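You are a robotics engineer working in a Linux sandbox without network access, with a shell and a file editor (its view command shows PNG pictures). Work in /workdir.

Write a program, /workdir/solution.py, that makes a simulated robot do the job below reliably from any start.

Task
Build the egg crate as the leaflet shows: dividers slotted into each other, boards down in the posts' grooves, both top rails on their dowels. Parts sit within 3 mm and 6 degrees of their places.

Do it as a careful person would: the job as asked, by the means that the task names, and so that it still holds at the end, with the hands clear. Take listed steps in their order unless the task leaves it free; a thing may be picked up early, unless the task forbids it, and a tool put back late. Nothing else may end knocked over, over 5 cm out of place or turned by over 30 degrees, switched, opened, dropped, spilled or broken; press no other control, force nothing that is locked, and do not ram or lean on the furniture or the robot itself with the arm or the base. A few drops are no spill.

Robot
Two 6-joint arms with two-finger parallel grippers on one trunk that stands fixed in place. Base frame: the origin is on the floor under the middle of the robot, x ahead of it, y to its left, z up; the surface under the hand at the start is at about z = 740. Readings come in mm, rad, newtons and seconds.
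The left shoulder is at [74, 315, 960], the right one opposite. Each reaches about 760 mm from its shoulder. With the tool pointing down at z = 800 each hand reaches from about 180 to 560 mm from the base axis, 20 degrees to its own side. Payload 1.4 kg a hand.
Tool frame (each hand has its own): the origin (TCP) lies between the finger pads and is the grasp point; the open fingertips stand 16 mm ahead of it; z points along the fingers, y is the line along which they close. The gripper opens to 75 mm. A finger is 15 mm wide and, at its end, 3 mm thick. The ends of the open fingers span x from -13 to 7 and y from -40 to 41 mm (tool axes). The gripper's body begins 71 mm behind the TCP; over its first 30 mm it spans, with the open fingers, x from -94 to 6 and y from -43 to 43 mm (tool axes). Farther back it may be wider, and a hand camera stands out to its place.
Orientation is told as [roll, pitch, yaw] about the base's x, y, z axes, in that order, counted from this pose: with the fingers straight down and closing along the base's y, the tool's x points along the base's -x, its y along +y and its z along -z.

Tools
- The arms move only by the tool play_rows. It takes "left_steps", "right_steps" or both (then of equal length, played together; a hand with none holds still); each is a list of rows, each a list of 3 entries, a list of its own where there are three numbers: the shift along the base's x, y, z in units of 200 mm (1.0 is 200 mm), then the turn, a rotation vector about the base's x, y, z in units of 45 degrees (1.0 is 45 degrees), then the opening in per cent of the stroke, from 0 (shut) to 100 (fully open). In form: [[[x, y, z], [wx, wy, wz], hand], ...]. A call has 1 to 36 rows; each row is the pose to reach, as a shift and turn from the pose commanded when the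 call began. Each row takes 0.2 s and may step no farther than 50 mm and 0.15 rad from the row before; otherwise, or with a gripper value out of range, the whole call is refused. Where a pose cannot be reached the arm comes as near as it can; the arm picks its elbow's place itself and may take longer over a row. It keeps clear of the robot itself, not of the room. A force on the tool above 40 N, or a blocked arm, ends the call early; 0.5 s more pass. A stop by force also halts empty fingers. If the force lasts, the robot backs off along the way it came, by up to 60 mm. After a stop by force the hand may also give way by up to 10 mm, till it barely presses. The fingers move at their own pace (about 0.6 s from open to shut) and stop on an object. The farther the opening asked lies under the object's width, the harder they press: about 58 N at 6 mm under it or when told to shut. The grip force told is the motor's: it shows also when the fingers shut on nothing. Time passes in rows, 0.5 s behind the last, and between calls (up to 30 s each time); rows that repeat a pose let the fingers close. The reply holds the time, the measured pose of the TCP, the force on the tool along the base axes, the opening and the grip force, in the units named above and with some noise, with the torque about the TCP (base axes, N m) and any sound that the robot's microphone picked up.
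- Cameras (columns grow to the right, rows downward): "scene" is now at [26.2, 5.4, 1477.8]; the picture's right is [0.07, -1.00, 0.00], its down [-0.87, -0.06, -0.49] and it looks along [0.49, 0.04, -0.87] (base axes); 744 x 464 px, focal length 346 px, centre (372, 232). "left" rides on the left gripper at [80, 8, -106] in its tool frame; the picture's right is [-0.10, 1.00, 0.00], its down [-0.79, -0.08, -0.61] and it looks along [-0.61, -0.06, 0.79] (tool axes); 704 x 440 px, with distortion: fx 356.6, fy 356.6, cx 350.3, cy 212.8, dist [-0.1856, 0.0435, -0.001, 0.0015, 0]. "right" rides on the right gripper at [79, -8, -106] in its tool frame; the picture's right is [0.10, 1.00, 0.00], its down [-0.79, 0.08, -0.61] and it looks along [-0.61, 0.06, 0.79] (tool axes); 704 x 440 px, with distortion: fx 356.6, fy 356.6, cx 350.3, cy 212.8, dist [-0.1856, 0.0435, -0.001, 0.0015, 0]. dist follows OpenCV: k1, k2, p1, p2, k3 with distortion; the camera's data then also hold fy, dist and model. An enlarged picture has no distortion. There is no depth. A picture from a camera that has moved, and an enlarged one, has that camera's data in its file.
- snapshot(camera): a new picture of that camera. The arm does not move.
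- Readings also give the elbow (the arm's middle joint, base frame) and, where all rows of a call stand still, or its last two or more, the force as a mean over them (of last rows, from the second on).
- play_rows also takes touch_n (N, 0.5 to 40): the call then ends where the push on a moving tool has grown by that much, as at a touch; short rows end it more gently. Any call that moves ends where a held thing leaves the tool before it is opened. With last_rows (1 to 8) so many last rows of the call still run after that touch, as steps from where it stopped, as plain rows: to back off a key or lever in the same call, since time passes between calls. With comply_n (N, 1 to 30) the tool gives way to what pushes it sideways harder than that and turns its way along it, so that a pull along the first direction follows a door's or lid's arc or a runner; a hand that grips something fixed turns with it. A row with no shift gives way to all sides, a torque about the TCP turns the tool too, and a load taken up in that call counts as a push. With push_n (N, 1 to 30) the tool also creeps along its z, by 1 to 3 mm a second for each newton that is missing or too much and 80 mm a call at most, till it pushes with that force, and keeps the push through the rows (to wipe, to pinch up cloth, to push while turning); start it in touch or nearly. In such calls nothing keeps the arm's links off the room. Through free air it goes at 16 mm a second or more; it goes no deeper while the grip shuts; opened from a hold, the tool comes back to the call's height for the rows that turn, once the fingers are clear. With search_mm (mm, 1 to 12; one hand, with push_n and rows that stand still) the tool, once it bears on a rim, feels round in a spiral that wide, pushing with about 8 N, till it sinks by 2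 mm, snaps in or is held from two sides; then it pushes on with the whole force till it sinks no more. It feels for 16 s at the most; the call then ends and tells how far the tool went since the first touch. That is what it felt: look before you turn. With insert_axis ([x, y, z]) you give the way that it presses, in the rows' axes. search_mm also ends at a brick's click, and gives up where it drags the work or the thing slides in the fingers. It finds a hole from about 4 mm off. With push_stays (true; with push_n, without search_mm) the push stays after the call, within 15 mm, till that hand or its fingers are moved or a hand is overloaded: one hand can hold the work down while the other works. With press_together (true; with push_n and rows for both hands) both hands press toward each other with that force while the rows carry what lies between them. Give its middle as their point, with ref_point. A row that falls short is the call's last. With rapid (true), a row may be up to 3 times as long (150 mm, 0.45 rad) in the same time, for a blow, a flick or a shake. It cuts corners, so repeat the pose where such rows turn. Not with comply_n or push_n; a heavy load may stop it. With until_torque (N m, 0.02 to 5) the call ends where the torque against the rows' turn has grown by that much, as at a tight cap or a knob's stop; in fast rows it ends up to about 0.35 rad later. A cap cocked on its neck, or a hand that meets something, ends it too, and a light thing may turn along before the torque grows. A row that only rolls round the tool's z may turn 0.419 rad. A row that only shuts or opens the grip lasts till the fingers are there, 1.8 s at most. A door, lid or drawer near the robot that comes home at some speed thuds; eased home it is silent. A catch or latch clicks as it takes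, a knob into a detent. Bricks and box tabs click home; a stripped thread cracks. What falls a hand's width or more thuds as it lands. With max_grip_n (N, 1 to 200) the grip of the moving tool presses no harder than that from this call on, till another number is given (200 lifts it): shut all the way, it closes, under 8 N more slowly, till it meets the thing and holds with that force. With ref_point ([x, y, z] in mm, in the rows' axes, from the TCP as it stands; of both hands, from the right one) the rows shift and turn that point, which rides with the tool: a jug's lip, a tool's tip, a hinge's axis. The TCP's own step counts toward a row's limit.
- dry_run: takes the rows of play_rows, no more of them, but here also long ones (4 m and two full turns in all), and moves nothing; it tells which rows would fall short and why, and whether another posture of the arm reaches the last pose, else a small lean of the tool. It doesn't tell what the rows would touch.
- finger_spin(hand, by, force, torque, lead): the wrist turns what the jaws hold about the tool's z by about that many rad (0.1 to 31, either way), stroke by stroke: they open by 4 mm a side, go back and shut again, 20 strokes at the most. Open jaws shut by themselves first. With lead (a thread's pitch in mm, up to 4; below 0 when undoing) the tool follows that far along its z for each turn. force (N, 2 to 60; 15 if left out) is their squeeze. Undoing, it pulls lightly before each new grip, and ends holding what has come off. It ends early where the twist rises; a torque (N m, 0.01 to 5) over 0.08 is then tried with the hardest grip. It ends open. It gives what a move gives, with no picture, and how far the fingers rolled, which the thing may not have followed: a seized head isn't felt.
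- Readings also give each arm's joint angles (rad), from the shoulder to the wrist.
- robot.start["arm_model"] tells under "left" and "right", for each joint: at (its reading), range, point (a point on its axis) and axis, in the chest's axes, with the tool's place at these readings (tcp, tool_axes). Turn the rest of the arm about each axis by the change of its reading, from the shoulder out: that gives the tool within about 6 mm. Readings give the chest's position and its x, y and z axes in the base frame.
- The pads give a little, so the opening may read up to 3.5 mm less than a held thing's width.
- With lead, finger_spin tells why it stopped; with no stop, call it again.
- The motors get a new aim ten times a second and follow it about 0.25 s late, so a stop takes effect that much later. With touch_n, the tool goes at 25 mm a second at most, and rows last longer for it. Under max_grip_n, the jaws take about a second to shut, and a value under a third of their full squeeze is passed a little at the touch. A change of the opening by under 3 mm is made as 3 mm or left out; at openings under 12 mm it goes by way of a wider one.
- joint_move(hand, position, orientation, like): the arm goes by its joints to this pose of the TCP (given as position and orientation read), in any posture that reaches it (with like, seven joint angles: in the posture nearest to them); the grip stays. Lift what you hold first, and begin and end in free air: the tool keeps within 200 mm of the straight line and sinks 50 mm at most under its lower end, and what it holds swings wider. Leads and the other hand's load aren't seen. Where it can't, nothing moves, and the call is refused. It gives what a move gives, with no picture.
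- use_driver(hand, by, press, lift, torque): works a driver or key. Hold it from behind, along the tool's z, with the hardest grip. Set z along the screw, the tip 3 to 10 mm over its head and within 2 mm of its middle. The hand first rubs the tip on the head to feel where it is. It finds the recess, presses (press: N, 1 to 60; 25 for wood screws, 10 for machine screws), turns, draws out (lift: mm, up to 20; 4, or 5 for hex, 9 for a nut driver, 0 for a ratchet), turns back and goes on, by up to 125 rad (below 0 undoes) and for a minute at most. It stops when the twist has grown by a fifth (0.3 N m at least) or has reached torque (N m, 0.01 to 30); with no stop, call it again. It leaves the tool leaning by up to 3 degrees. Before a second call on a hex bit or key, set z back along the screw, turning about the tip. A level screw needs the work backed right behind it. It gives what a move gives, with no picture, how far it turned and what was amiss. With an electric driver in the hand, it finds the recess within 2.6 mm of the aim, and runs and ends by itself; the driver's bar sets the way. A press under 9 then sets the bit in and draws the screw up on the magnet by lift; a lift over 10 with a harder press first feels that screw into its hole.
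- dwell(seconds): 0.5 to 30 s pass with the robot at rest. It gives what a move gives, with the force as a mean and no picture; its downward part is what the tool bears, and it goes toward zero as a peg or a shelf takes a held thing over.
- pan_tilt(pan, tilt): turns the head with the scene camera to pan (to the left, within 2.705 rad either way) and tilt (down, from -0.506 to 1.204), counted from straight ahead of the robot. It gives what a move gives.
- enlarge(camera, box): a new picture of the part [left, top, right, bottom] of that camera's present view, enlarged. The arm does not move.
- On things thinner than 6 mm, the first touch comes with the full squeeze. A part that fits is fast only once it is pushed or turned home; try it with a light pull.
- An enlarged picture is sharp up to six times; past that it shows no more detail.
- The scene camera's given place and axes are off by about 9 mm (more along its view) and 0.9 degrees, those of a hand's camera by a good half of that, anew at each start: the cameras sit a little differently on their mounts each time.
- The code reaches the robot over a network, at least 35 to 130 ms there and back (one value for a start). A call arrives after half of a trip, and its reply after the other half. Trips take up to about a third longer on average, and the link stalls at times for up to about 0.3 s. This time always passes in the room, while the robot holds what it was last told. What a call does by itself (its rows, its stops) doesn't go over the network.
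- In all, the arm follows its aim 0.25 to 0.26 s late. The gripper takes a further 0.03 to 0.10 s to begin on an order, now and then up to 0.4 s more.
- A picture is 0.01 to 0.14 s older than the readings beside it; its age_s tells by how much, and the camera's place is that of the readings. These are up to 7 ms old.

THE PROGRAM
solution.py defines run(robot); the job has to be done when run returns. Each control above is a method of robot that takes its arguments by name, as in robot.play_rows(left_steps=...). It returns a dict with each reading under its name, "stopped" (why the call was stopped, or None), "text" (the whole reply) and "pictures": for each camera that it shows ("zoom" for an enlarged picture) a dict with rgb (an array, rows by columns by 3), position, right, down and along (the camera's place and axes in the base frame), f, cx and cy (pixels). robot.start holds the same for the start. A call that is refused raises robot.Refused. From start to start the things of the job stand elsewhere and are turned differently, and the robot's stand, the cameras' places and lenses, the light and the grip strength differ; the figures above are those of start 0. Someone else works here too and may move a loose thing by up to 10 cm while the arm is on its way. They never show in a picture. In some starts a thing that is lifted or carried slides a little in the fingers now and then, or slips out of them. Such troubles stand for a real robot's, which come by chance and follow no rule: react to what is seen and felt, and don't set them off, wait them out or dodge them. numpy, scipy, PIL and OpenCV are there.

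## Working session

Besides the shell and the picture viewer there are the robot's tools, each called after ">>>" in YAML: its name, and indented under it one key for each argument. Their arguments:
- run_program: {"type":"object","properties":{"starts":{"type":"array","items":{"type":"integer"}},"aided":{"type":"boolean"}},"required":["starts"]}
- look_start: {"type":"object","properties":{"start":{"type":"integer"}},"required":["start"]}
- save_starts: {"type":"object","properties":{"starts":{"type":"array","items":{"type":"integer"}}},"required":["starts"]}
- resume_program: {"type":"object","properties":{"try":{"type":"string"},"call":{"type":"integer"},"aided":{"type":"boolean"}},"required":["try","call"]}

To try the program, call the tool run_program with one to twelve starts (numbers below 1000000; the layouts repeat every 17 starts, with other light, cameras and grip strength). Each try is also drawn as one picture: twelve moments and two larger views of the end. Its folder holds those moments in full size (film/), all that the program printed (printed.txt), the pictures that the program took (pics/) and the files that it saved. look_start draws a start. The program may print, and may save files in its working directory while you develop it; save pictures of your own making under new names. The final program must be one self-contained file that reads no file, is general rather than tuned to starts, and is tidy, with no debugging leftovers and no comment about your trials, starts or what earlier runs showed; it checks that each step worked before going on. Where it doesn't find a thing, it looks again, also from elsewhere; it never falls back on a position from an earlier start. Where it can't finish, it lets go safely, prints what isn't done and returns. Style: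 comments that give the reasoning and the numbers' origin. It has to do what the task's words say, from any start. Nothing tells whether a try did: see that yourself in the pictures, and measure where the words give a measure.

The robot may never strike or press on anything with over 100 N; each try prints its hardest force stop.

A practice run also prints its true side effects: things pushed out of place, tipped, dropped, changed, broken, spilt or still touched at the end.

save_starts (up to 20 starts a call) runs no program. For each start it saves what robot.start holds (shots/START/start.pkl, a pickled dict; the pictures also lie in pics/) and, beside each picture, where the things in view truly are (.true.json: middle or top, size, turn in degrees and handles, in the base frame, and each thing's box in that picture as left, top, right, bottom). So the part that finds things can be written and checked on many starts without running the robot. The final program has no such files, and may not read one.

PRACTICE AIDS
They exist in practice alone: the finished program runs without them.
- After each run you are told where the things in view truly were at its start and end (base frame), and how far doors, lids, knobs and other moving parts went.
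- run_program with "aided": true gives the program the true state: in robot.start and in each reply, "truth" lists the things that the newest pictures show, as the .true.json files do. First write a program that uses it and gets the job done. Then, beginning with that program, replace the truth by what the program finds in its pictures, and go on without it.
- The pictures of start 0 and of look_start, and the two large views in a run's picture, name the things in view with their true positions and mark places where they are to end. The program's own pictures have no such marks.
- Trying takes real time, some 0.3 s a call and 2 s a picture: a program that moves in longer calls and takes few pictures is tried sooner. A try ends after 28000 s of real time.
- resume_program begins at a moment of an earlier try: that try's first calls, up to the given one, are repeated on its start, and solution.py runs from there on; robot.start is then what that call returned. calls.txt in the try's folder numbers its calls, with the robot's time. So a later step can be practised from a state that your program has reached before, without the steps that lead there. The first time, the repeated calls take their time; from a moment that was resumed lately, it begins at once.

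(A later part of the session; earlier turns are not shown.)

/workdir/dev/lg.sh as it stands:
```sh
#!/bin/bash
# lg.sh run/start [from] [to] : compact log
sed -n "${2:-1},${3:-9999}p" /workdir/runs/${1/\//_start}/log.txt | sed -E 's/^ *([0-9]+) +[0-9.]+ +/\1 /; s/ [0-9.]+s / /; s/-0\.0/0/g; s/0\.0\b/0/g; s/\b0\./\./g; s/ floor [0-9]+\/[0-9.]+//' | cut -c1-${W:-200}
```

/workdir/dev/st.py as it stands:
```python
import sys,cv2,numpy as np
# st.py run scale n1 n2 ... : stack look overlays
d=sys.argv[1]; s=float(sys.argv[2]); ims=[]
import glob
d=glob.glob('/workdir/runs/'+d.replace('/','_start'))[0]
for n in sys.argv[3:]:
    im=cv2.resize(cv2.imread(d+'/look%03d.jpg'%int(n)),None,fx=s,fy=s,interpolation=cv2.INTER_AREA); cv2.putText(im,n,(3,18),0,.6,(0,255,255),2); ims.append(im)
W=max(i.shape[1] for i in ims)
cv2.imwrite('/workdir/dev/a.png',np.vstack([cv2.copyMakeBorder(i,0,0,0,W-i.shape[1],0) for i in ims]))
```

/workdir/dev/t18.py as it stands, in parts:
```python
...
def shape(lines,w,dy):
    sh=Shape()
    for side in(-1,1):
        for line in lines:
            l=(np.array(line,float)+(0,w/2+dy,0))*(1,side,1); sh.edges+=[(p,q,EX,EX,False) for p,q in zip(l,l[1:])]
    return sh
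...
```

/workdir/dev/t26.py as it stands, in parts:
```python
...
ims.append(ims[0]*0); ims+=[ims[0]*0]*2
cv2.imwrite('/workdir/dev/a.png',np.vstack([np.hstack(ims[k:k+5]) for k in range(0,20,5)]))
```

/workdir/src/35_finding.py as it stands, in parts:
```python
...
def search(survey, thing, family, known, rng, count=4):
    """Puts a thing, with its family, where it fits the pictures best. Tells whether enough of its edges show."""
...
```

```bash
cd /workdir && W=200 dev/lg.sh 026/42 | awk '$1>350 && $1<392' | grep -E "locate|look|found|DROP" | cut -c1-160; cat > dev/lo.py <<'EOF'
import sys,cv2,numpy as np,glob
d=glob.glob('/workdir/runs/'+sys.argv[1].replace('/','_start'))[0]; s=float(sys.argv[2]); ims=[]
for n in sys.argv[3:]:
    im=cv2.resize(cv2.imread(d+'/loc%03d.jpg'%int(n)),None,fx=s,fy=s,interpolation=cv2.INTER_AREA); cv2.putText(im,n,(3,18),0,.6,(0,255,255),2); ims.append(im)
W=max(i.shape[1] for i in ims)
cv2.imwrite('/workdir/dev/a.png',np.vstack([cv2.copyMakeBorder(i,0,0,0,W-i.shape[1],0) for i in ims]))
EOF
python3 dev/lo.py 026/42 0.9 2 3 5; cat src/35_finding.py
```

```text
352 look#77 977/.75 550/.70 hand[.4 -.4 -.3 0 0 0] cross 229/.89[-.1 -.4 .4 -.4 -.1 -.2] long  1110/.66[0 -.2 0]
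353 INDUCED DROP cross divider [468.3 -245.2 853.1]
364 look#78 1206/.95[-.1 0 0] @[366.0 1.5 -90.9] z946.9
365 look#79 990/.69 short 915/.66[1.3 -.3 -.2] @[401.6 374.8 -90.6] z946.9
366 look#80 1214/.69 long  1021/.64[.1 .5 .2] @[500.8 -313.8 -89.8] z946.9
367 look#81 1054/.93 post  747/.91[-.2 .1 .1] @[552.8 319.2 -78.0] z946.9
368 look#82 596/.83 top r 254/.99[-.5 -.4 .1] @[347.0 -286.7 94.2] z946.9
369 look#83 750/.81 top r 254/.99[-.2 -.2 0] @[459.8 -477.4 -179.9] z946.9
370 locate#1 cross divider score .98 [637.3 -98.2 802.8] up [6.7 4.5 5.9]
371 locate#2 cross divider score 1.73 [643.8 -116.2 794.4] up [5.2 -5.6 -6.4]
374 look#84 412/.68 116/.87 hand[-2.0 .3 -2.1 -.1 -.2 .1]
374 locate#3 cross divider score 1.15 [649.9 -112.8 788.2] up [4.7 6.0 6.4]
374 found cross divider [649.6 -112.7 788.6] up [-4.7 5.9 -6.5] on None
377 look#85 728/.62 1213/.95 hand[.7 .1 .4 0 -.1 0][0 0 0] @[366.0 1.5 -90.9] z1008.2
380 look#86 780/.64 1213/.96 hand[.5 -3.1 -.7 .5 -.2 -.7][0 0 0] @[366.0 1.5 -90.9] z1011.9
383 look#87 1099/.92 885/.73 1068/.77[0 0 0] @[366.0 1.5 -90.9] z1007.6
388 look#88 332/.52 225/.71 cross 158/.27[0 0 0] @[650.2 -111.6 -48.1] z836.2
388 look RAISED Changed the cross divider is not where it was
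# ----------------------------------------------------------------------------
# Finding things anywhere on the table: colour proposes, edges decide
# ----------------------------------------------------------------------------
# Mean and spread of log(red/green), log(blue/green) and log(green), each less the table's own
# figure, which takes out the light and the camera's cast.
COLOURS = {"table": ((0.0, 0.0, -0.1), (0.05, 0.12, 0.45)),
           "pale": ((0.22, 0.08, 0.45), (0.05, 0.08, 0.17)),
           "wood": ((0.31, -0.12, 0.2), (0.09, 0.22, 0.35)),
           "orange": ((0.48, -0.12, 0.03), (0.1, 0.2, 0.22)),
           "brown": ((0.8, -0.95, -0.95), (0.18, 0.38, 0.5)),
           "red": ((1.2, -0.2, -1.0), (0.36, 0.32, 0.6)),
           "dark": ((0.35, 0.05, -1.6), (0.25, 0.3, 0.6))}
CELL = 5.0
GRID_X, GRID_Y = np.arange(60, 900, CELL), np.arange(-800, 800, CELL)  # all that the arms can reach


def grid_points(z):
    x, y = np.meshgrid(GRID_X, GRID_Y, indexing="ij")
    return np.stack([x, y, np.full_like(x, z)], -1)


def on_grid(chart, points):
    i = np.clip(((points[..., 0] - GRID_X[0]) / CELL).round().astype(int), 0, len(GRID_X) - 1)
    j = np.clip(((points[..., 1] - GRID_Y[0]) / CELL).round().astype(int), 0, len(GRID_Y) - 1)
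    return chart[i, j]


def colour_shares(view, table):
    """How likely each pixel is to show each colour, and its tint. Of the pixels in table, most show the table."""
    log = np.log(cv2.GaussianBlur(view.rgb.astype(np.float32), (0, 0), 0.7) + 6)
    tint = np.dstack([log[..., 0] - log[..., 1], log[..., 2] - log[..., 1], log[..., 1]])
    # The green table is the least red thing there.
    sample = view.read(tint, table)
    greenness = -2 * sample[:, 0] - sample[:, 1]
    tint -= np.median(sample[greenness >= np.quantile(greenness, 0.6)], 0)
    odds = {name: (1 + (((tint - mean) / sd) ** 2).sum(2) / 8) ** -5 / np.prod(sd) ** 0.5
            for name, (mean, sd) in COLOURS.items()}
    total = sum(odds.values()) + 0.02
    share = {name: (value / total).astype(np.float32) for name, value in odds.items()}
    # Pale, wood and orange shade into each other with the light, and any colour beats the table's.
    alike = {"pale": share["wood"], "wood": share["pale"], "orange": share["wood"] + share["brown"]}
    shares = {name: 0.75 * (share[name] + 0.5 * alike.get(name, 0)) + 0.25 * (1 - share["table"]) for name in COLOURS}
    return {**shares, "table": share["table"]}, tint


class Survey:
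    """The colours in a wide picture, laid out on level grids."""

    def __init__(self, view):
        self.view, self.levels = view, {}
        ahead = grid_points(TABLE)[(GRID_X > 300) & (GRID_X < 700)][:, np.abs(GRID_Y) < 480].reshape(-1, 3)
        self.shares, tint = colour_shares(view, view.project(ahead))
        green = cv2.morphologyEx((self.level("table", TABLE) > 0.5).astype(np.uint8), cv2.MORPH_OPEN, np.ones((3, 3)))
        # The kit may cut the table's face into several patches.
        _, labels, stats, _ = cv2.connectedComponentsWithStats(green)
        areas = np.r_[0, stats[1:, cv2.CC_STAT_AREA]]
        patches = (areas > areas.max() / 12)[labels].astype(np.uint8)
        self.top = cv2.fillConvexPoly(np.zeros_like(green), cv2.convexHull(cv2.findNonZero(patches)), 1)
        self.bright = (tint[..., 2] > 0.05) * (1 - self.shares["table"])

    def level(self, colour, z):
        if (colour, z) not in self.levels:
            uv = self.view.project(grid_points(z))
            self.levels[colour, z] = self.view.read(self.shares[colour], uv) * self.view.inside(uv, 0)
        return self.levels[colour, z]

    def left_end(self):
        return GRID_Y[self.top.any(0)].max()

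    def open_table(self, things):
        """How far each cell is from the table's edge and from what isn't kit and too bright for a shadow."""
        points = grid_points(TABLE + 0.5)
        kit = hidden(self.view.camera.world[:3, 3], points.reshape(-1, 3), things, inset=-12).reshape(self.top.shape)
        foreign = (self.view.read(self.bright, self.view.project(points)) > 0.5) & ~kit
        foreign = cv2.morphologyEx(foreign.astype(np.uint8), cv2.MORPH_OPEN, np.ones((5, 5)))
        foreign = cv2.morphologyEx(foreign, cv2.MORPH_CLOSE, np.ones((15, 15)))
        return cv2.distanceTransform(self.top & (1 - foreign), cv2.DIST_L2, 3) * CELL

    def proposals(self, thing, family, known, count):
        """Poses, slid and turned from the thing's own, at which the family's colours fit best."""
        base = flat(*thing.world[:2, 3], 0)
        taken = {}
        probes = []
        for part in family:
            if part.kind.colour:
                for (x, y, z), weight in colour_probes(part.kind, inv(base) @ part.world):
                    z = 4 * round(z / 4)
                    if z not in taken:
                        points = grid_points(z).reshape(-1, 3)
                        taken[z] = hidden(self.view.camera.world[:3, 3], points, known).reshape(self.top.shape)
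                    chart = np.where(taken[z], np.float32(0.25), self.level(part.kind.colour, z))
                    probes.append((x, y, weight * np.pad(chart, 40)))
        yaws = np.arange(0, 360, 5) * DEG
        scores = np.zeros((len(yaws), *self.top.shape), np.float32)
        for score, yaw in zip(scores, yaws):
            for x, y, chart in probes:
                i = 40 + round((x * np.cos(yaw) - y * np.sin(yaw)) / CELL)
                j = 40 + round((x * np.sin(yaw) + y * np.cos(yaw)) / CELL)
                score += chart[i:i + len(GRID_X), j:j + len(GRID_Y)]
        scores *= self.top
        found = []
        for _ in range(count):
            k, i, j = np.unravel_index(scores.argmax(), scores.shape)
            found.append((flat(GRID_X[i], GRID_Y[j], 0, yaws[k]) @ inv(base) @ thing.world, scores[k, i, j]))
            same = np.abs(wrap(yaws - yaws[k], np.pi)) < 17 * DEG
            scores[same, max(i - 4, 0):i + 5, max(j - 4, 0):j + 5] = 0
        return found


def colour_probes(kind, T):
    """Points that show a part's colour (weights that sum to 1) and points just beside it that don't."""
    size, middle = np.where(kind.size, kind.size, 8), kind.middle[:3, 3]
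    up = np.abs(T[2, :3]).argmax()
    steps = [((np.arange(n) + 0.5) / n - 0.5) * extent for extent in size for n in [int(np.clip(extent / 22, 1, 7))]]
    # Only the upper part of an upright board shows behind its neighbour.
    depths = [7, 22, 37] if kind is POST and up == 2 else [min(7, size[up] / 2)]
    steps[up] = np.sign(T[2, up]) * (size[up] / 2 - np.array(depths))
    inner = np.stack(np.meshgrid(*steps), -1).reshape(-1, 3)
    outer = []
    for axis in range(3):
        if axis != up and size[axis] > 20:
            for side in (-1, 1):
                beside = list(steps)
                beside[axis] = [side * (size[axis] / 2 + 12)]
                outer.append(np.stack(np.meshgrid(*beside), -1).reshape(-1, 3))
    return ([(p, 1 / len(inner)) for p in apply(T, inner + middle)]
            + [(p, -0.8 / len(outer) / len(edge)) for edge in outer for p in apply(T, edge + middle)])


def search(survey, thing, family, known, rng, count=4):
    """Puts a thing, with its family, where it fits the pictures best. Tells whether enough of its edges show."""
    results = []
    for proposal, score in survey.proposals(thing, family, known, count):
        if results and score < 0.6 * results[0][3]:
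            break
        thing.local = proposal
        loose = sliding(7, 3.5, proposal)
        hunt([survey.view], family, known + family, thing, loose, rng, tries=600)
        marks, _ = fit([survey.view], family, known + family, {thing: loose}, widths=(2, 1))
        results.append((merit(marks, thing), support(marks, thing)[1], thing.local, score))
    _, share, thing.local, _ = max(results, key=lambda result: result[0])
    # A rail's few edges fit many things; most of a rack's are dark on dark.
    return share > (0.7 if thing.kind is RAIL else 0.42)
```

View /workdir/dev/a.png

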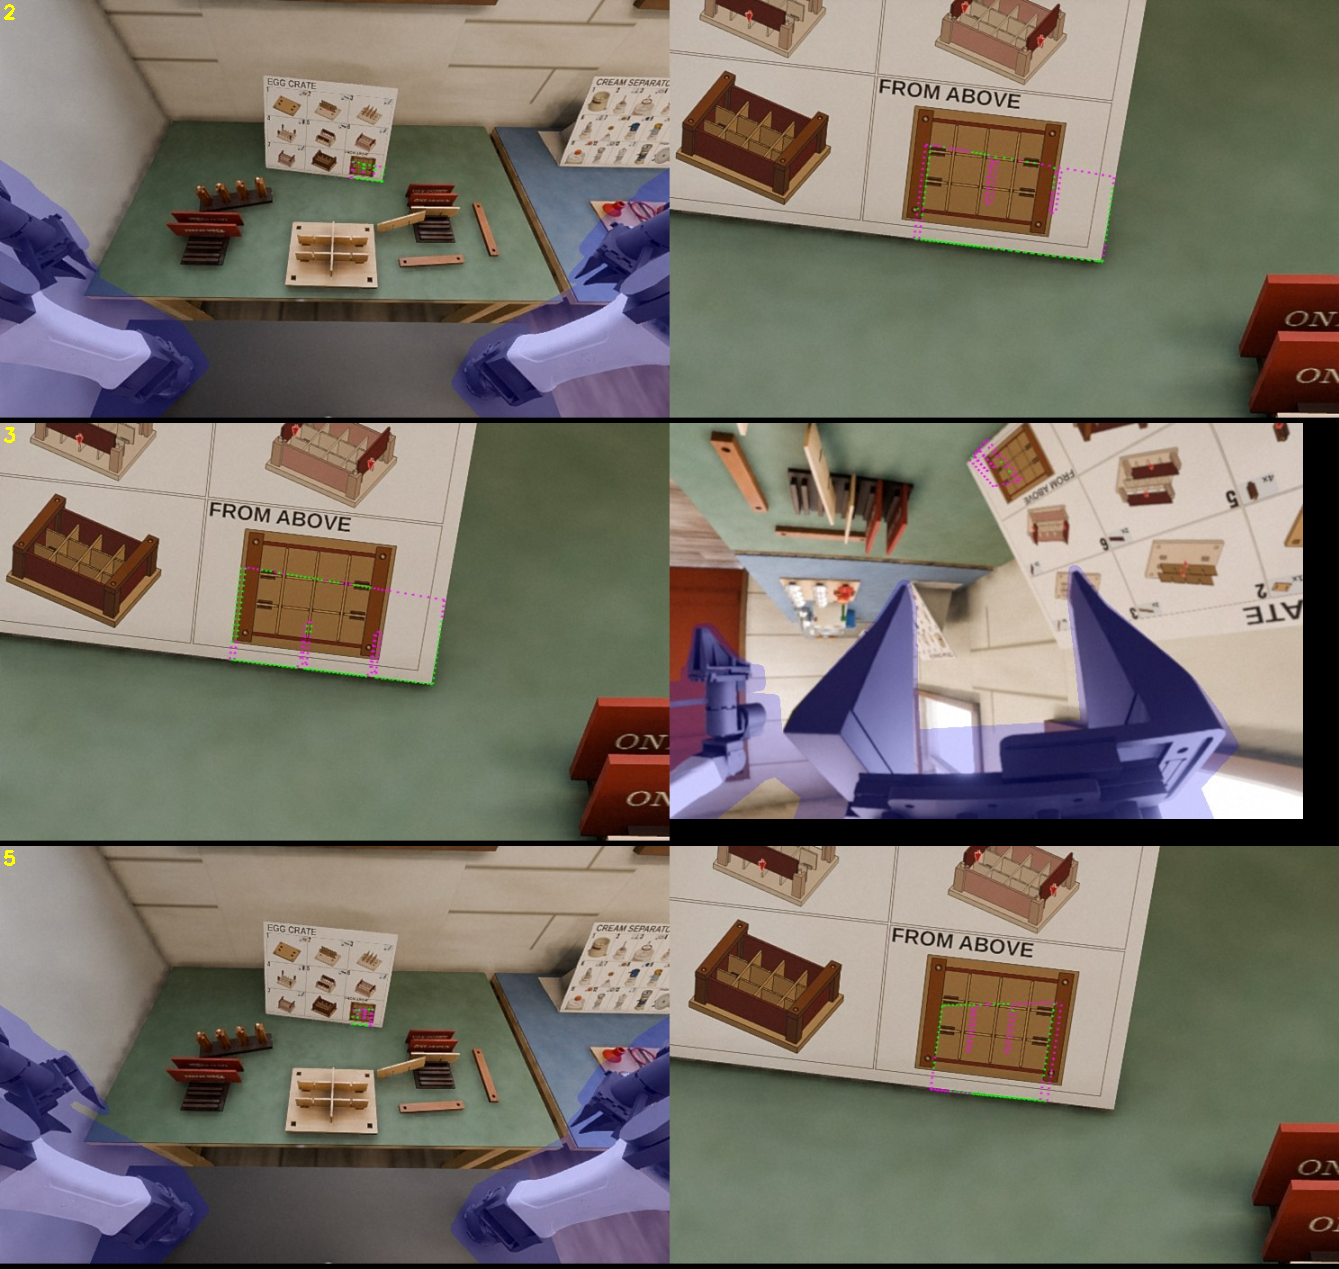

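```bash
cd /workdir && grep -l "slipped\|left the tool" runs/0*/printed.txt | while read f; do d=$(dirname $f); if ! grep -q INDUCED $d/log.txt 2>/dev/null; then echo $d; grep -m2 "stopped in row\|slipped" $f | cut -c1-150; fi; done; W=250 dev/lg.sh 022/23 | grep -B22 -m1 "insert RAISED Halt a part" | grep -E "^[0-9]+ (gripped|insert|STOPPED|TEXT|look|pick)" | tail -6; ls shots | wc -l; ls runs/026_start42/pics | head -8
```

```text
runs/020_start21
The left arm stopped: stopped in row 6 (left hand): the held thing left the tool; the commanded pose is now the measured one
runs/022_start23
The left arm stopped: stopped in row 7 (left hand): the held thing left the tool; the commanded pose is now the measured one
Trouble: a part has slipped out of the fingers
runs/024_start45
The right arm stopped: stopped in row 6 (right hand): the held thing left the tool; the commanded pose is now the measured one
Trouble: a part has slipped out of the fingers
1473 look#258 240/.91 589/.81 hand[-.1 -.1 .1 0 0 0] top r 271/1.00[.1 .1 0] @[458.6 540.9 165.0] z762.1
1478 gripped 23.0 w24 d10 cost .1 q [30.2 54.9 -15.8 40.7 -8.5 45.6]
1482 look#259 255/.91 579/.83 hand[.4 .1 .5 0 .1 0] top r 255/1.00[.1 -.3 -10.6 -1.6 -.6 -.5]
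1482 insert top rail [105.0 0]
1483 STOPPED play_rows clock: 1662.5
1483 insert RAISED Halt a part has slipped out of the fingers
17
000_left.json
000_left.png
000_right.json
000_right.png
000_scene.json
000_scene.png
009_scene.json
009_scene.png
```

```bash
cd /workdir && python3 - <<'EOF'
import glob,re,numpy as np
n=0
for f in sorted(glob.glob('runs/02[0-6]*/log.txt'))+sorted(glob.glob('runs/01[5-9]*/log.txt')):
    held=None;drop=False;n+=1
    for l in open(f):
        m=re.match(r' *(\d+) +([\d.]+) +(.*)',l)
        if not m: continue
        r=m[3]
        if 'INDUCED' in r or 'lose' in r[:5]: break
        if r.startswith('gripped'): held=r[:24]; k=0
        elif r.startswith('let_go'): held=None
        elif held and r.startswith('look#'):
            k+=1
            q=re.search(r' ([a-z][a-z ]{4}) ?\d+/[\d.]+\[([^\]]*)\]',r.split('hand')[-1])
            if q:
                v=np.array(q[2].split(),float)
                if len(v)==6 and (np.linalg.norm(v[:3])>5 or np.abs(v[3:]).max()>5): print(f[5:16],m[1],held,'look',k,q[1],v, 'z%.0f'%float(r.split('AT[')[1].split()[2]) if 'AT[' in r else '')
        elif 'left the tool' in r or 'slipped' in r: print(f[5:16],m[1],held,'SLIP')
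print(n)
EOF
W=250 dev/lg.sh 020/21 | grep -B8 -m1 "STOPPED" | grep -v settle | cut -c1-200
```

```text
021_start26 258 gripped 3.2 w4 d22 cost  look 2 long  [  2.7  -0.1 -10.4  -0.4  -6.6  -0.1] z19
022_start14 501 gripped 23.2 w24 d26 cos look 1 post  [ 5.1 -1.1  1.3 -0.9 -0.6 -0.2] 
022_start16 151 gripped 3.1 w4 d22 cost  look 2 long  [ 3.6 -0.2 -8.8 -0.3 -6.3  0. ] z18
022_start16 593 gripped 23.2 w24 d26 cos look 2 post  [ 0.5  0.6 -6.8  0.3 -2.  -0.6] z24
022_start23 989 gripped 5.1 w6 d19 cost  look 2 side  [ 4.2 -0.5 -3.4 -0.6 -3.7 -0.2] z98
022_start23 1482 gripped 23.0 w24 d10 cos look 1 top r [  0.1  -0.3 -10.6  -1.6  -0.6  -0.5] 
022_start23 1483 gripped 23.0 w24 d10 cos SLIP
022_start24 2018 gripped 5.1 w6 d20 cost  look 33 end b [ 5.1 -0.1 -1.2 -0.2 -4.2  0.1] z4
022_start28 427 gripped 3.0 w4 d18 cost  look 2 cross [ 3.  -0.1 -6.7 -0.1 -2.6 -0.1] z60
022_start30 117 gripped 3.1 w4 d22 cost  look 1 long  [ 8.4  0.3  2.2  0.5 -4.3 -0.6] 
022_start30 123 gripped 3.1 w4 d22 cost  look 2 long  [-8.4 -0.1 -1.1  0.1  4.2  0.1] z27
022_start30 178 gripped 3.1 w4 d22 cost  look 1 long  [ 1.7  0.   5.1  0.4 -0.4 -0.2] 
022_start30 184 gripped 3.1 w4 d22 cost  look 2 long  [-1.4 -0.1 -5.  -0.3  0.5  0.1] z23
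022_start31 658 gripped 23.2 w24 d26 cos look 2 post  [-1.9  0.9 -9.9  0.7  2.4 -0.2] z20
022_start32 1342 gripped 5.1 w6 d19 cost  look 36 side  [ 5.9 -0.1  2.8 -0.  -5.8 -0.1] z101
022_start32 2308 gripped 5.1 w6 d19 cost  look 93 side  [ 7.7  0.1  3.   0.1 -7.2 -0. ] z78
022_start32 2649 gripped 5.1 w6 d19 cost  look 27 side  [-6.1 -0.   1.7  0.   4.5  0. ] z93
022_start32 5677 gripped 5.1 w6 d19 cost  look 83 side  [ 24.2  -0.6   8.9  -0.3 -21.6  -0.3] z83
022_start32 5684 gripped 5.1 w6 d19 cost  look 84 side  [ 5.2  0.4  6.4  0.1 -5.8  0.3] z126
024_start32 1229 gripped 24.1 w24 d10 cos look 1 top r [ 0.2 -0.8 -5.9 -1.5 -0.2  0.7] 
024_start33 145 gripped 3.0 w4 d22 cost  look 2 long  [-1.3  0.1 -5.5  0.2 -0.1  0.4] z0
024_start33 176 gripped 3.0 w4 d22 cost  look 1 long  [ 1.9 -0.3  6.2  0.6  2.3  0.4] 
024_start33 182 gripped 3.0 w4 d22 cost  look 2 long  [-0.3  0.5 -5.8 -0.2 -2.2 -0.2] z21
024_start45 1205 gripped 5.0 w6 d20 cost  look 9 end b [-5.6 -0.   0.8 -0.1  4.9  0.1] z37
024_start45 1311 gripped 22.9 w24 d10 cos SLIP
024_start45 1311 gripped 22.9 w24 d10 cos SLIP
025_start24 1308 gripped 3.0 w4 d22 cost  look 2 long  [ 6.   0.  -2.3  0.4 -1.4  0.1] z1
025_start24 1341 gripped 3.0 w4 d22 cost  look 2 long  [ 4.6  0.1 -5.2 -0.2 -1.8 -0.3] z0
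025_start35 87 gripped 3.0 w4 d22 cost  look 2 long  [ 2.8 -0.1 -6.5 -0.1 -4.6 -0. ] z20
025_start37 797 gripped 5.0 w6 d19 cost  look 2 side  [-3.7  0.4 -4.2  0.1  3.6  0. ] z97
025_start38 691 gripped 5.1 w6 d19 cost  look 1 side  [ -4.5   0.2 -10.   -0.8   1.1   0.5] 
025_start38 697 gripped 5.1 w6 d19 cost  look 2 side  [-0.4 -0.  -7.   0.1  0.6  0.1] z92
025_start40 200 gripped 3.1 w4 d22 cost  look 1 long  [ 2.7 -0.   5.3  0.3 -1.3 -0.4] 
026_start42 136 gripped 3.1 w4 d22 cost  look 1 long  [ 5.5 -0.3 16.   0.5  1.2 -0.1] 
026_start42 142 gripped 3.1 w4 d22 cost  look 2 long  [ -4.8   0.  -14.3  -0.6  -1.6  -0. ] z14
026_start43 165 gripped 3.0 w4 d22 cost  look 2 long  [-0.6 -0.3 -6.7 -0.4 -2.6  0.2] z20
026_start49 1499 gripped 5.0 w6 d20 cost  look 3 end b [-5.7 -0.  -0.8  0.   1.1  0.1] z92
017_start7/ 101 gripped 3.1 cost 0.3 q [ look 1 long  [  2.   -0.2 -10.8   0.   -0.2   0.3] 
018_start0/ 830 gripped 4.9 cost 0.4 q [ look 3 side  [ 6.6  0.  -1.5 -0.  -5.9 -0. ] z79
018_start0/ 846 gripped 4.9 cost 0.4 q [ look 4 side  [ 8.2  0.1 -2.4 -0.  -7.4 -0. ] z77
018_start0/ 961 gripped 5.2 cost 0.3 q [ look 3 side  [ 6.  -0.8 -1.5 -0.7 -6.  -0. ] z78
018_start0/ 1157 gripped 4.9 cost 0.3 q [ look 9 end b [-20.7   0.    3.   -0.   18.7   0. ] z61
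018_start7/ 999 gripped 5.2 cost 0.0 q [ look 6 end b [-5.9 -0.1  0.2 -0.1  5.8 -0.1] z71
018_start7/ 1068 gripped 5.2 cost 0.0 q [ look 11 end b [-8.7 -0.4 -0.6 -0.2  8.6  0.1] z68
63
126 look#28 1053/.79 594/.60 hand[.1 .1 -.2 0 0 0] long  299/.83[.1 -.3 .1 -.3 0 0]
130 look#29 956/.75 510/.61 hand[.3 0 -.4 0 0 0] long  294/.82[0 -.3 0 -.3 -.1 0]
131 gripped 3.0 cost .3 q [-3.9 18.2 41.4 31.3 -.1 84.6]
135 look#30 947/.79 567/.56 hand[.2 0 0 0 0 0] long  186/.85[.4 .3 -.6 .5 -.3 .2] short 1103/.65[0 -.1 0]
135 insert long divider [0 26.0]
136 STOPPED play_rows clock: 183.1
```

```bash
cd /workdir && W=220 dev/lg.sh 026/50 | awk '$1>672 && $1<812' | grep -vE "seat|park|watch|inspect|take_stock|recover" | cut -c1-190 | grep -v "floor\|z94[0-9]\|z10[01][0-9]"; 
```

```text
673 gripped 5.0 w6 d19 cost .6 q [3.0 19.0 32.6 31.3 21.7 -71.8]
677 look#132 631/.72 535/.63 hand[-1.1 .4 .1 -.1 0 -.2] side  168/.96[.7 .3 .6 .4 .4 0] short 931/.61[.1 -.1 0]
677 insert side board [0 -79.0]
678 INDUCED DROP side board [397.8 339.3 869.6]
681 insert RAISED Halt a part has slipped out of the fingers
682 lose side board
682 let_go left
694 find_fallen side board
695 locate#1 side board score .71 [339.6 277.9 833.7] up [-8.6 4.6 -2.3]
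696 locate#2 side board score .95 [421.2 364.9 773.7] up [-.2 -6.0 8.0]
699 look#139 297/.68 933/.56 hand[1.0 .6 1.9 .1 .3 0]
699 locate#3 side board score .84 [407.2 355.7 795.6] up [.7 -2.1 9.8]
699 found side board [406.6 355.9 794.1] up [.6 -2.6 9.6] on short stand
708 slide short stand 
708 pick side board
708 grip left side board 
713 seek moved side board [-7.2 18.1 4.4 9.9 3.2 2.2]
713 look#143 678/.67 665/.54 hand[-.8 -.6 .7 .4 0 -.3] side  206/.74[-5.2 18.2 4.4 9.7 3.0 2.0]
715 settle [3.1 .2 2.4 -.5 .3 .3] 1 pulses -> .19 [-.2 .3 0 0 .2 -.2]
717 look#144 667/.58 657/.58 hand[-.3 .8 .3 -.2 0 -.1] side  234/.55[.8 -.8 .4 -.1 -.6 0]
718 settle [1.1 .3 .6 -.2 -.2 -.2] 0 pulses -> .28 [1.1 .3 .6 -.2 -.2 -.2]
720 seek moved side board [-.4 6.9 -11.8 -.3 1.1 0]
720 look#145 779/.72 731/.59 hand[1.3 -.5 -.2 .1 0 .3] side  214/.85[.6 6.8 -11.9 -.1 .7 0]
722 settle [-1.9 6.8 -11.1 .1 .4 .1] 2 pulses -> .72 [1.0 .6 -.1 .1 -.3 -.1]
723 grip RAISED Changed the side board is not where it was
724 let_go left
732 lose side board
736 find_fallen side board
737 locate#4 side board score .61 [226.8 284.3 787.2] up [-1.8 2.7 -9.5]
738 locate#5 side board score .72 [199.2 218.3 768.7] up [1.6 9.5 -2.6]
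741 look#152 1098/.83 270/.60 hand[-.3 .3 -.7 -.1 -.1 -.1]
741 locate#6 side board score .95 [476.2 319.7 808.4] up [6.3 7.3 2.6]
742 locate#7 side board score .80 [416.3 359.1 783.3] up [0 -7.3 6.8]
743 locate#8 side board score 1.21 [412.4 361.3 778.9] up [-.1 -3.4 9.4]
746 look#153 451/.84 837/.52 hand[-.6 .4 1.0 -.1 .1 .1]
746 locate#9 side board score 1.40 [410.9 360 781.3] up [0 -3.4 9.4]
746 found side board [411.4 360.8 780.1] up [0 -3.5 9.4] on short stand
755 pick side board
755 grip left side board 
760 look#157 484/.69 640/.63 hand[-1.3 -.9 -.9 .3 -.1 -.2] side  145/.86[1.8 -.7 1.7 .3 -.7 -.6]
761 settle [.8 -.2 -.7 -.1 -.1 .1] 0 pulses -> .27 [.8 -.2 -.7 -.1 -.1 .1]
763 seek moved hand [-.7 .5 .5 .3 .3 .2]
763 look#158 515/.69 654/.63 hand[-.1 0 0 .3 .3 .4] side  124/.87[-.8 .5 -.6 -.2 .3 .3]
764 settle [1.0 -1.1 -.5 .1 -.1 .3] 0 pulses -> .72 [1.0 -1.1 -.5 .1 -.1 .3]
766 look#159 589/.66 647/.59 hand[.6 -.7 -.4 -.1 -.1 0] side  151/.94[0 .3 -.2 .6 .1 .2]
767 settle [1.4 -2.5 -1.0 -.6 -.1 .6] 1 pulses -> .77 [-1.3 -.6 .1 -.9 .2 .2]
768 grip RAISED Changed the side board is not where it was
769 let_go left
776 seek moved short stand [.3 -5.3 .1 0 0 -.6]
777 lose side board
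781 find_fallen side board
782 locate#10 side board score .58 [480.7 288.2 831.3] up [8.4 4.2 3.3]
783 locate#11 side board score .76 [414.9 364.2 774.8] up [.1 -6.1 8.0]
786 look#166 239/.80 608/.68 hand[-.9 .8 -1.0 0 0 -.2]
786 locate#12 side board score .77 [409.8 360.2 786.0] up [.1 -4.2 9.1]
786 found side board [410.5 361.2 785.6] up [0 -3.8 9.2] on short stand
795 pick side board
795 grip left side board 
800 seek moved side board [1.6 -1.3 -3.5 3.5 .5 .2]
800 look#170 482/.71 263/.76 hand[-.3 -.2 -.8 0 -.2 -.1] side  90/.92[2.6 -1.4 -4.7 2.2 .8 -.4]
801 settle [3.6 -.4 1.7 -.5 0 .5] 0 pulses -> .89 [3.6 -.4 1.7 -.5 0 .5]
803 look#171 614/.61 292/.71 hand[.7 .1 -.4 .1 -.1 .2] side  130/.93[.4 .3 -.5 .2 .2 .1]
804 settle [2.4 -1.1 1.7 .1 -.3 .1] 0 pulses -> .73 [2.4 -1.1 1.7 .1 -.3 .1]
806 seek moved side board [-.7 -1.5 -.5 -.3 -.6 .7]
806 look#172 583/.69 330/.70 hand[.1 -.5 -.4 0 0 -.1] side  112/.57[-1.5 -1.2 -.6 -.3 -.6 .5]
807 settle [4.2 -2.0 -.2 .7 -.9 .3] 1 pulses -> .68 [-1.1 -.5 .3 .6 -.7 .2]
808 grip RAISED Changed the side board is not where it was
809 let_go left
```

```bash
cd /workdir && python3 dev/lo.py 026/50 0.75 2 3 && cp dev/a.png dev/b.png && python3 dev/st.py 026/50 0.75 145 159 && python3 -c "
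import cv2,numpy as np
a=cv2.imread('dev/b.png');b=cv2.imread('dev/a.png');W=max(a.shape[1],b.shape[1])
cv2.imwrite('dev/a.png',np.vstack([cv2.copyMakeBorder(i,0,0,0,W-i.shape[1],0) for i in (a,b)]))"
```

```text
(no output)
```

View /workdir/dev/a.png

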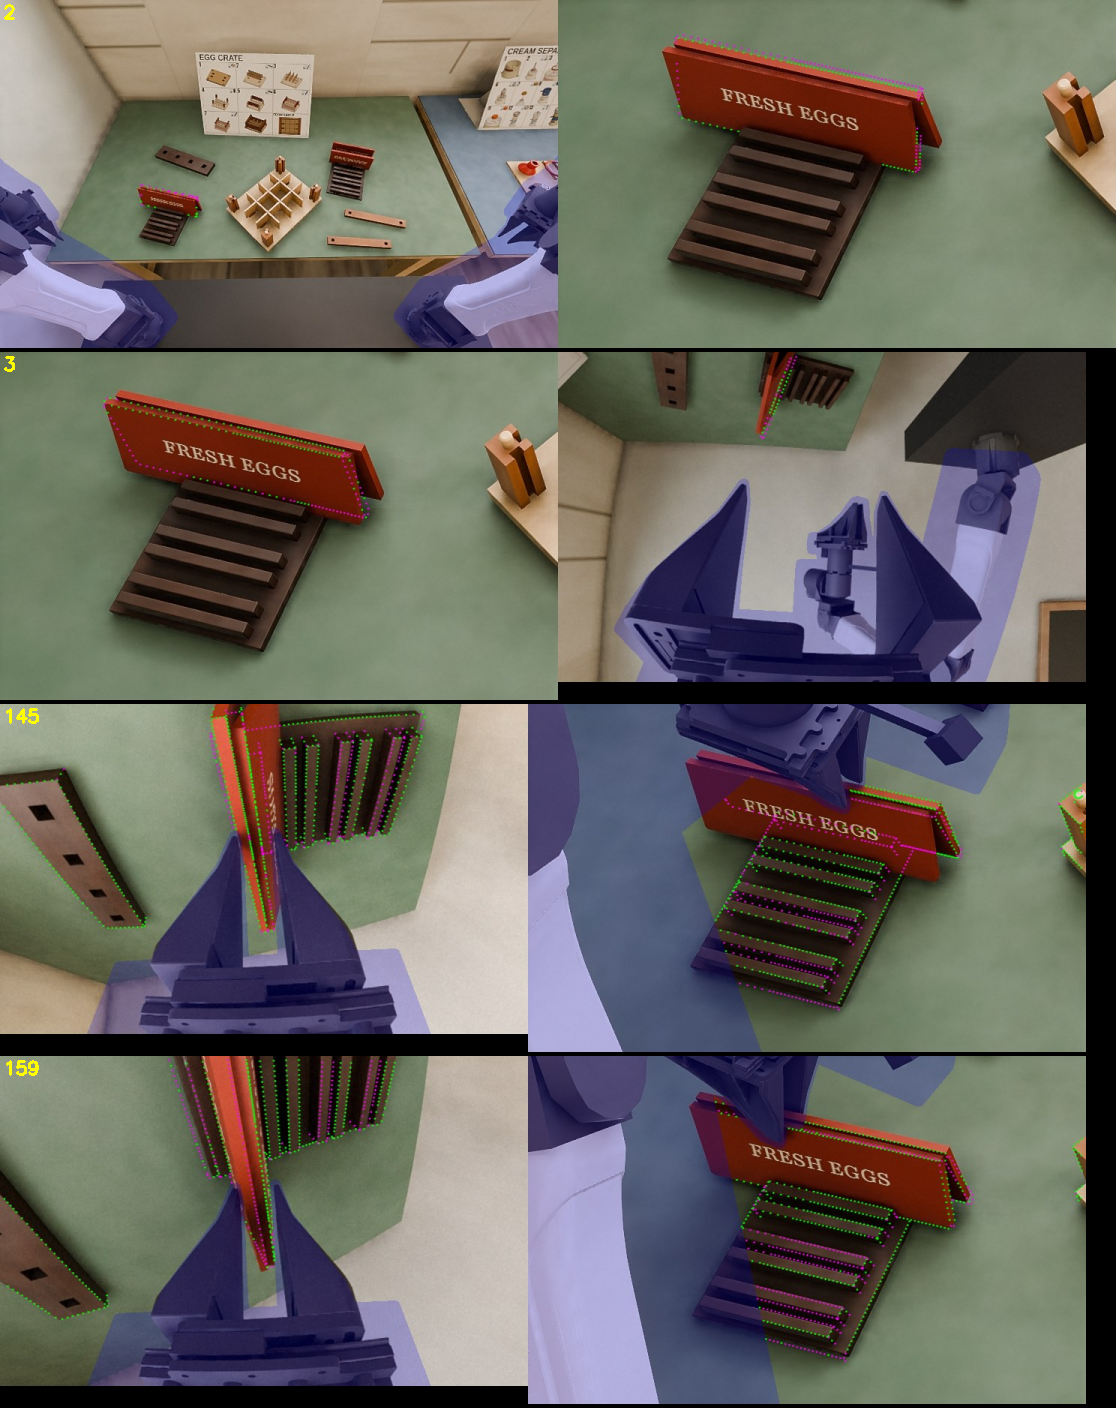

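```bash
cd /workdir; ls; ls src dev dev/bak; wc -l src/*; cat dev/build.sh; cat src/00*
```

```text
__pycache__
dev
pics
runs
shots
solution.py
src
start0
dev:
a.png
b.png
bak
base.py
build.sh
crop.py
drop.py
e1.py
e10.py
e11.py
e12.py
e2.py
e3.py
e4.py
e5.py
e6.py
e7.py
e8.py
e9.py
ed.py
ev.py
fit4.pkl
groups.pkl
hook.py
kin0.py
kin_data.pkl
lay.py
layouts.pkl
lg.sh
lo.py
m0.png
m1.png
m2.png
mont.py
montage.py
o1.txt
o2.txt
p1.py
p2.py
shapes0.py
slips.py
st.py
t1.py
t10.py
t11.py
t12.py
t13.py
t14.py
t15.py
t16.py
t17.py
t18.py
t19.py
t2.py
t20.py
t21.py
t22.py
t23.py
t24.py
t25.py
t26.py
t27.py
t3.py
t4.py
t5.py
t6.py
t7.py
t8.py
t9.py
th.py

dev/bak:
src_020
src_023
src_025

src:
10_geometry.py
20_parts.py
30_vision.py
35_finding.py
37_fallen.py
40_kinematics.py
45_arm.py
50_bench.py
60_plan.py
70_job.py
   177 src/10_geometry.py
   158 src/20_parts.py
   292 src/30_vision.py
   143 src/35_finding.py
   132 src/37_fallen.py
   151 src/40_kinematics.py
   223 src/45_arm.py
   268 src/50_bench.py
   518 src/60_plan.py
   596 src/70_job.py
  2658 total
#!/bin/bash
# build.sh [extra files...] : solution.py from src/*.py (+ dev extras)
cd /workdir; : > solution.py
first=1
for f in src/*.py "$@"; do [ $first = 1 ] || printf '\n\n' >> solution.py; first=0; cat $f >> solution.py; done
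python3 -m py_compile solution.py && wc -l solution.pycat: 'src/00*': No such file or directory
```

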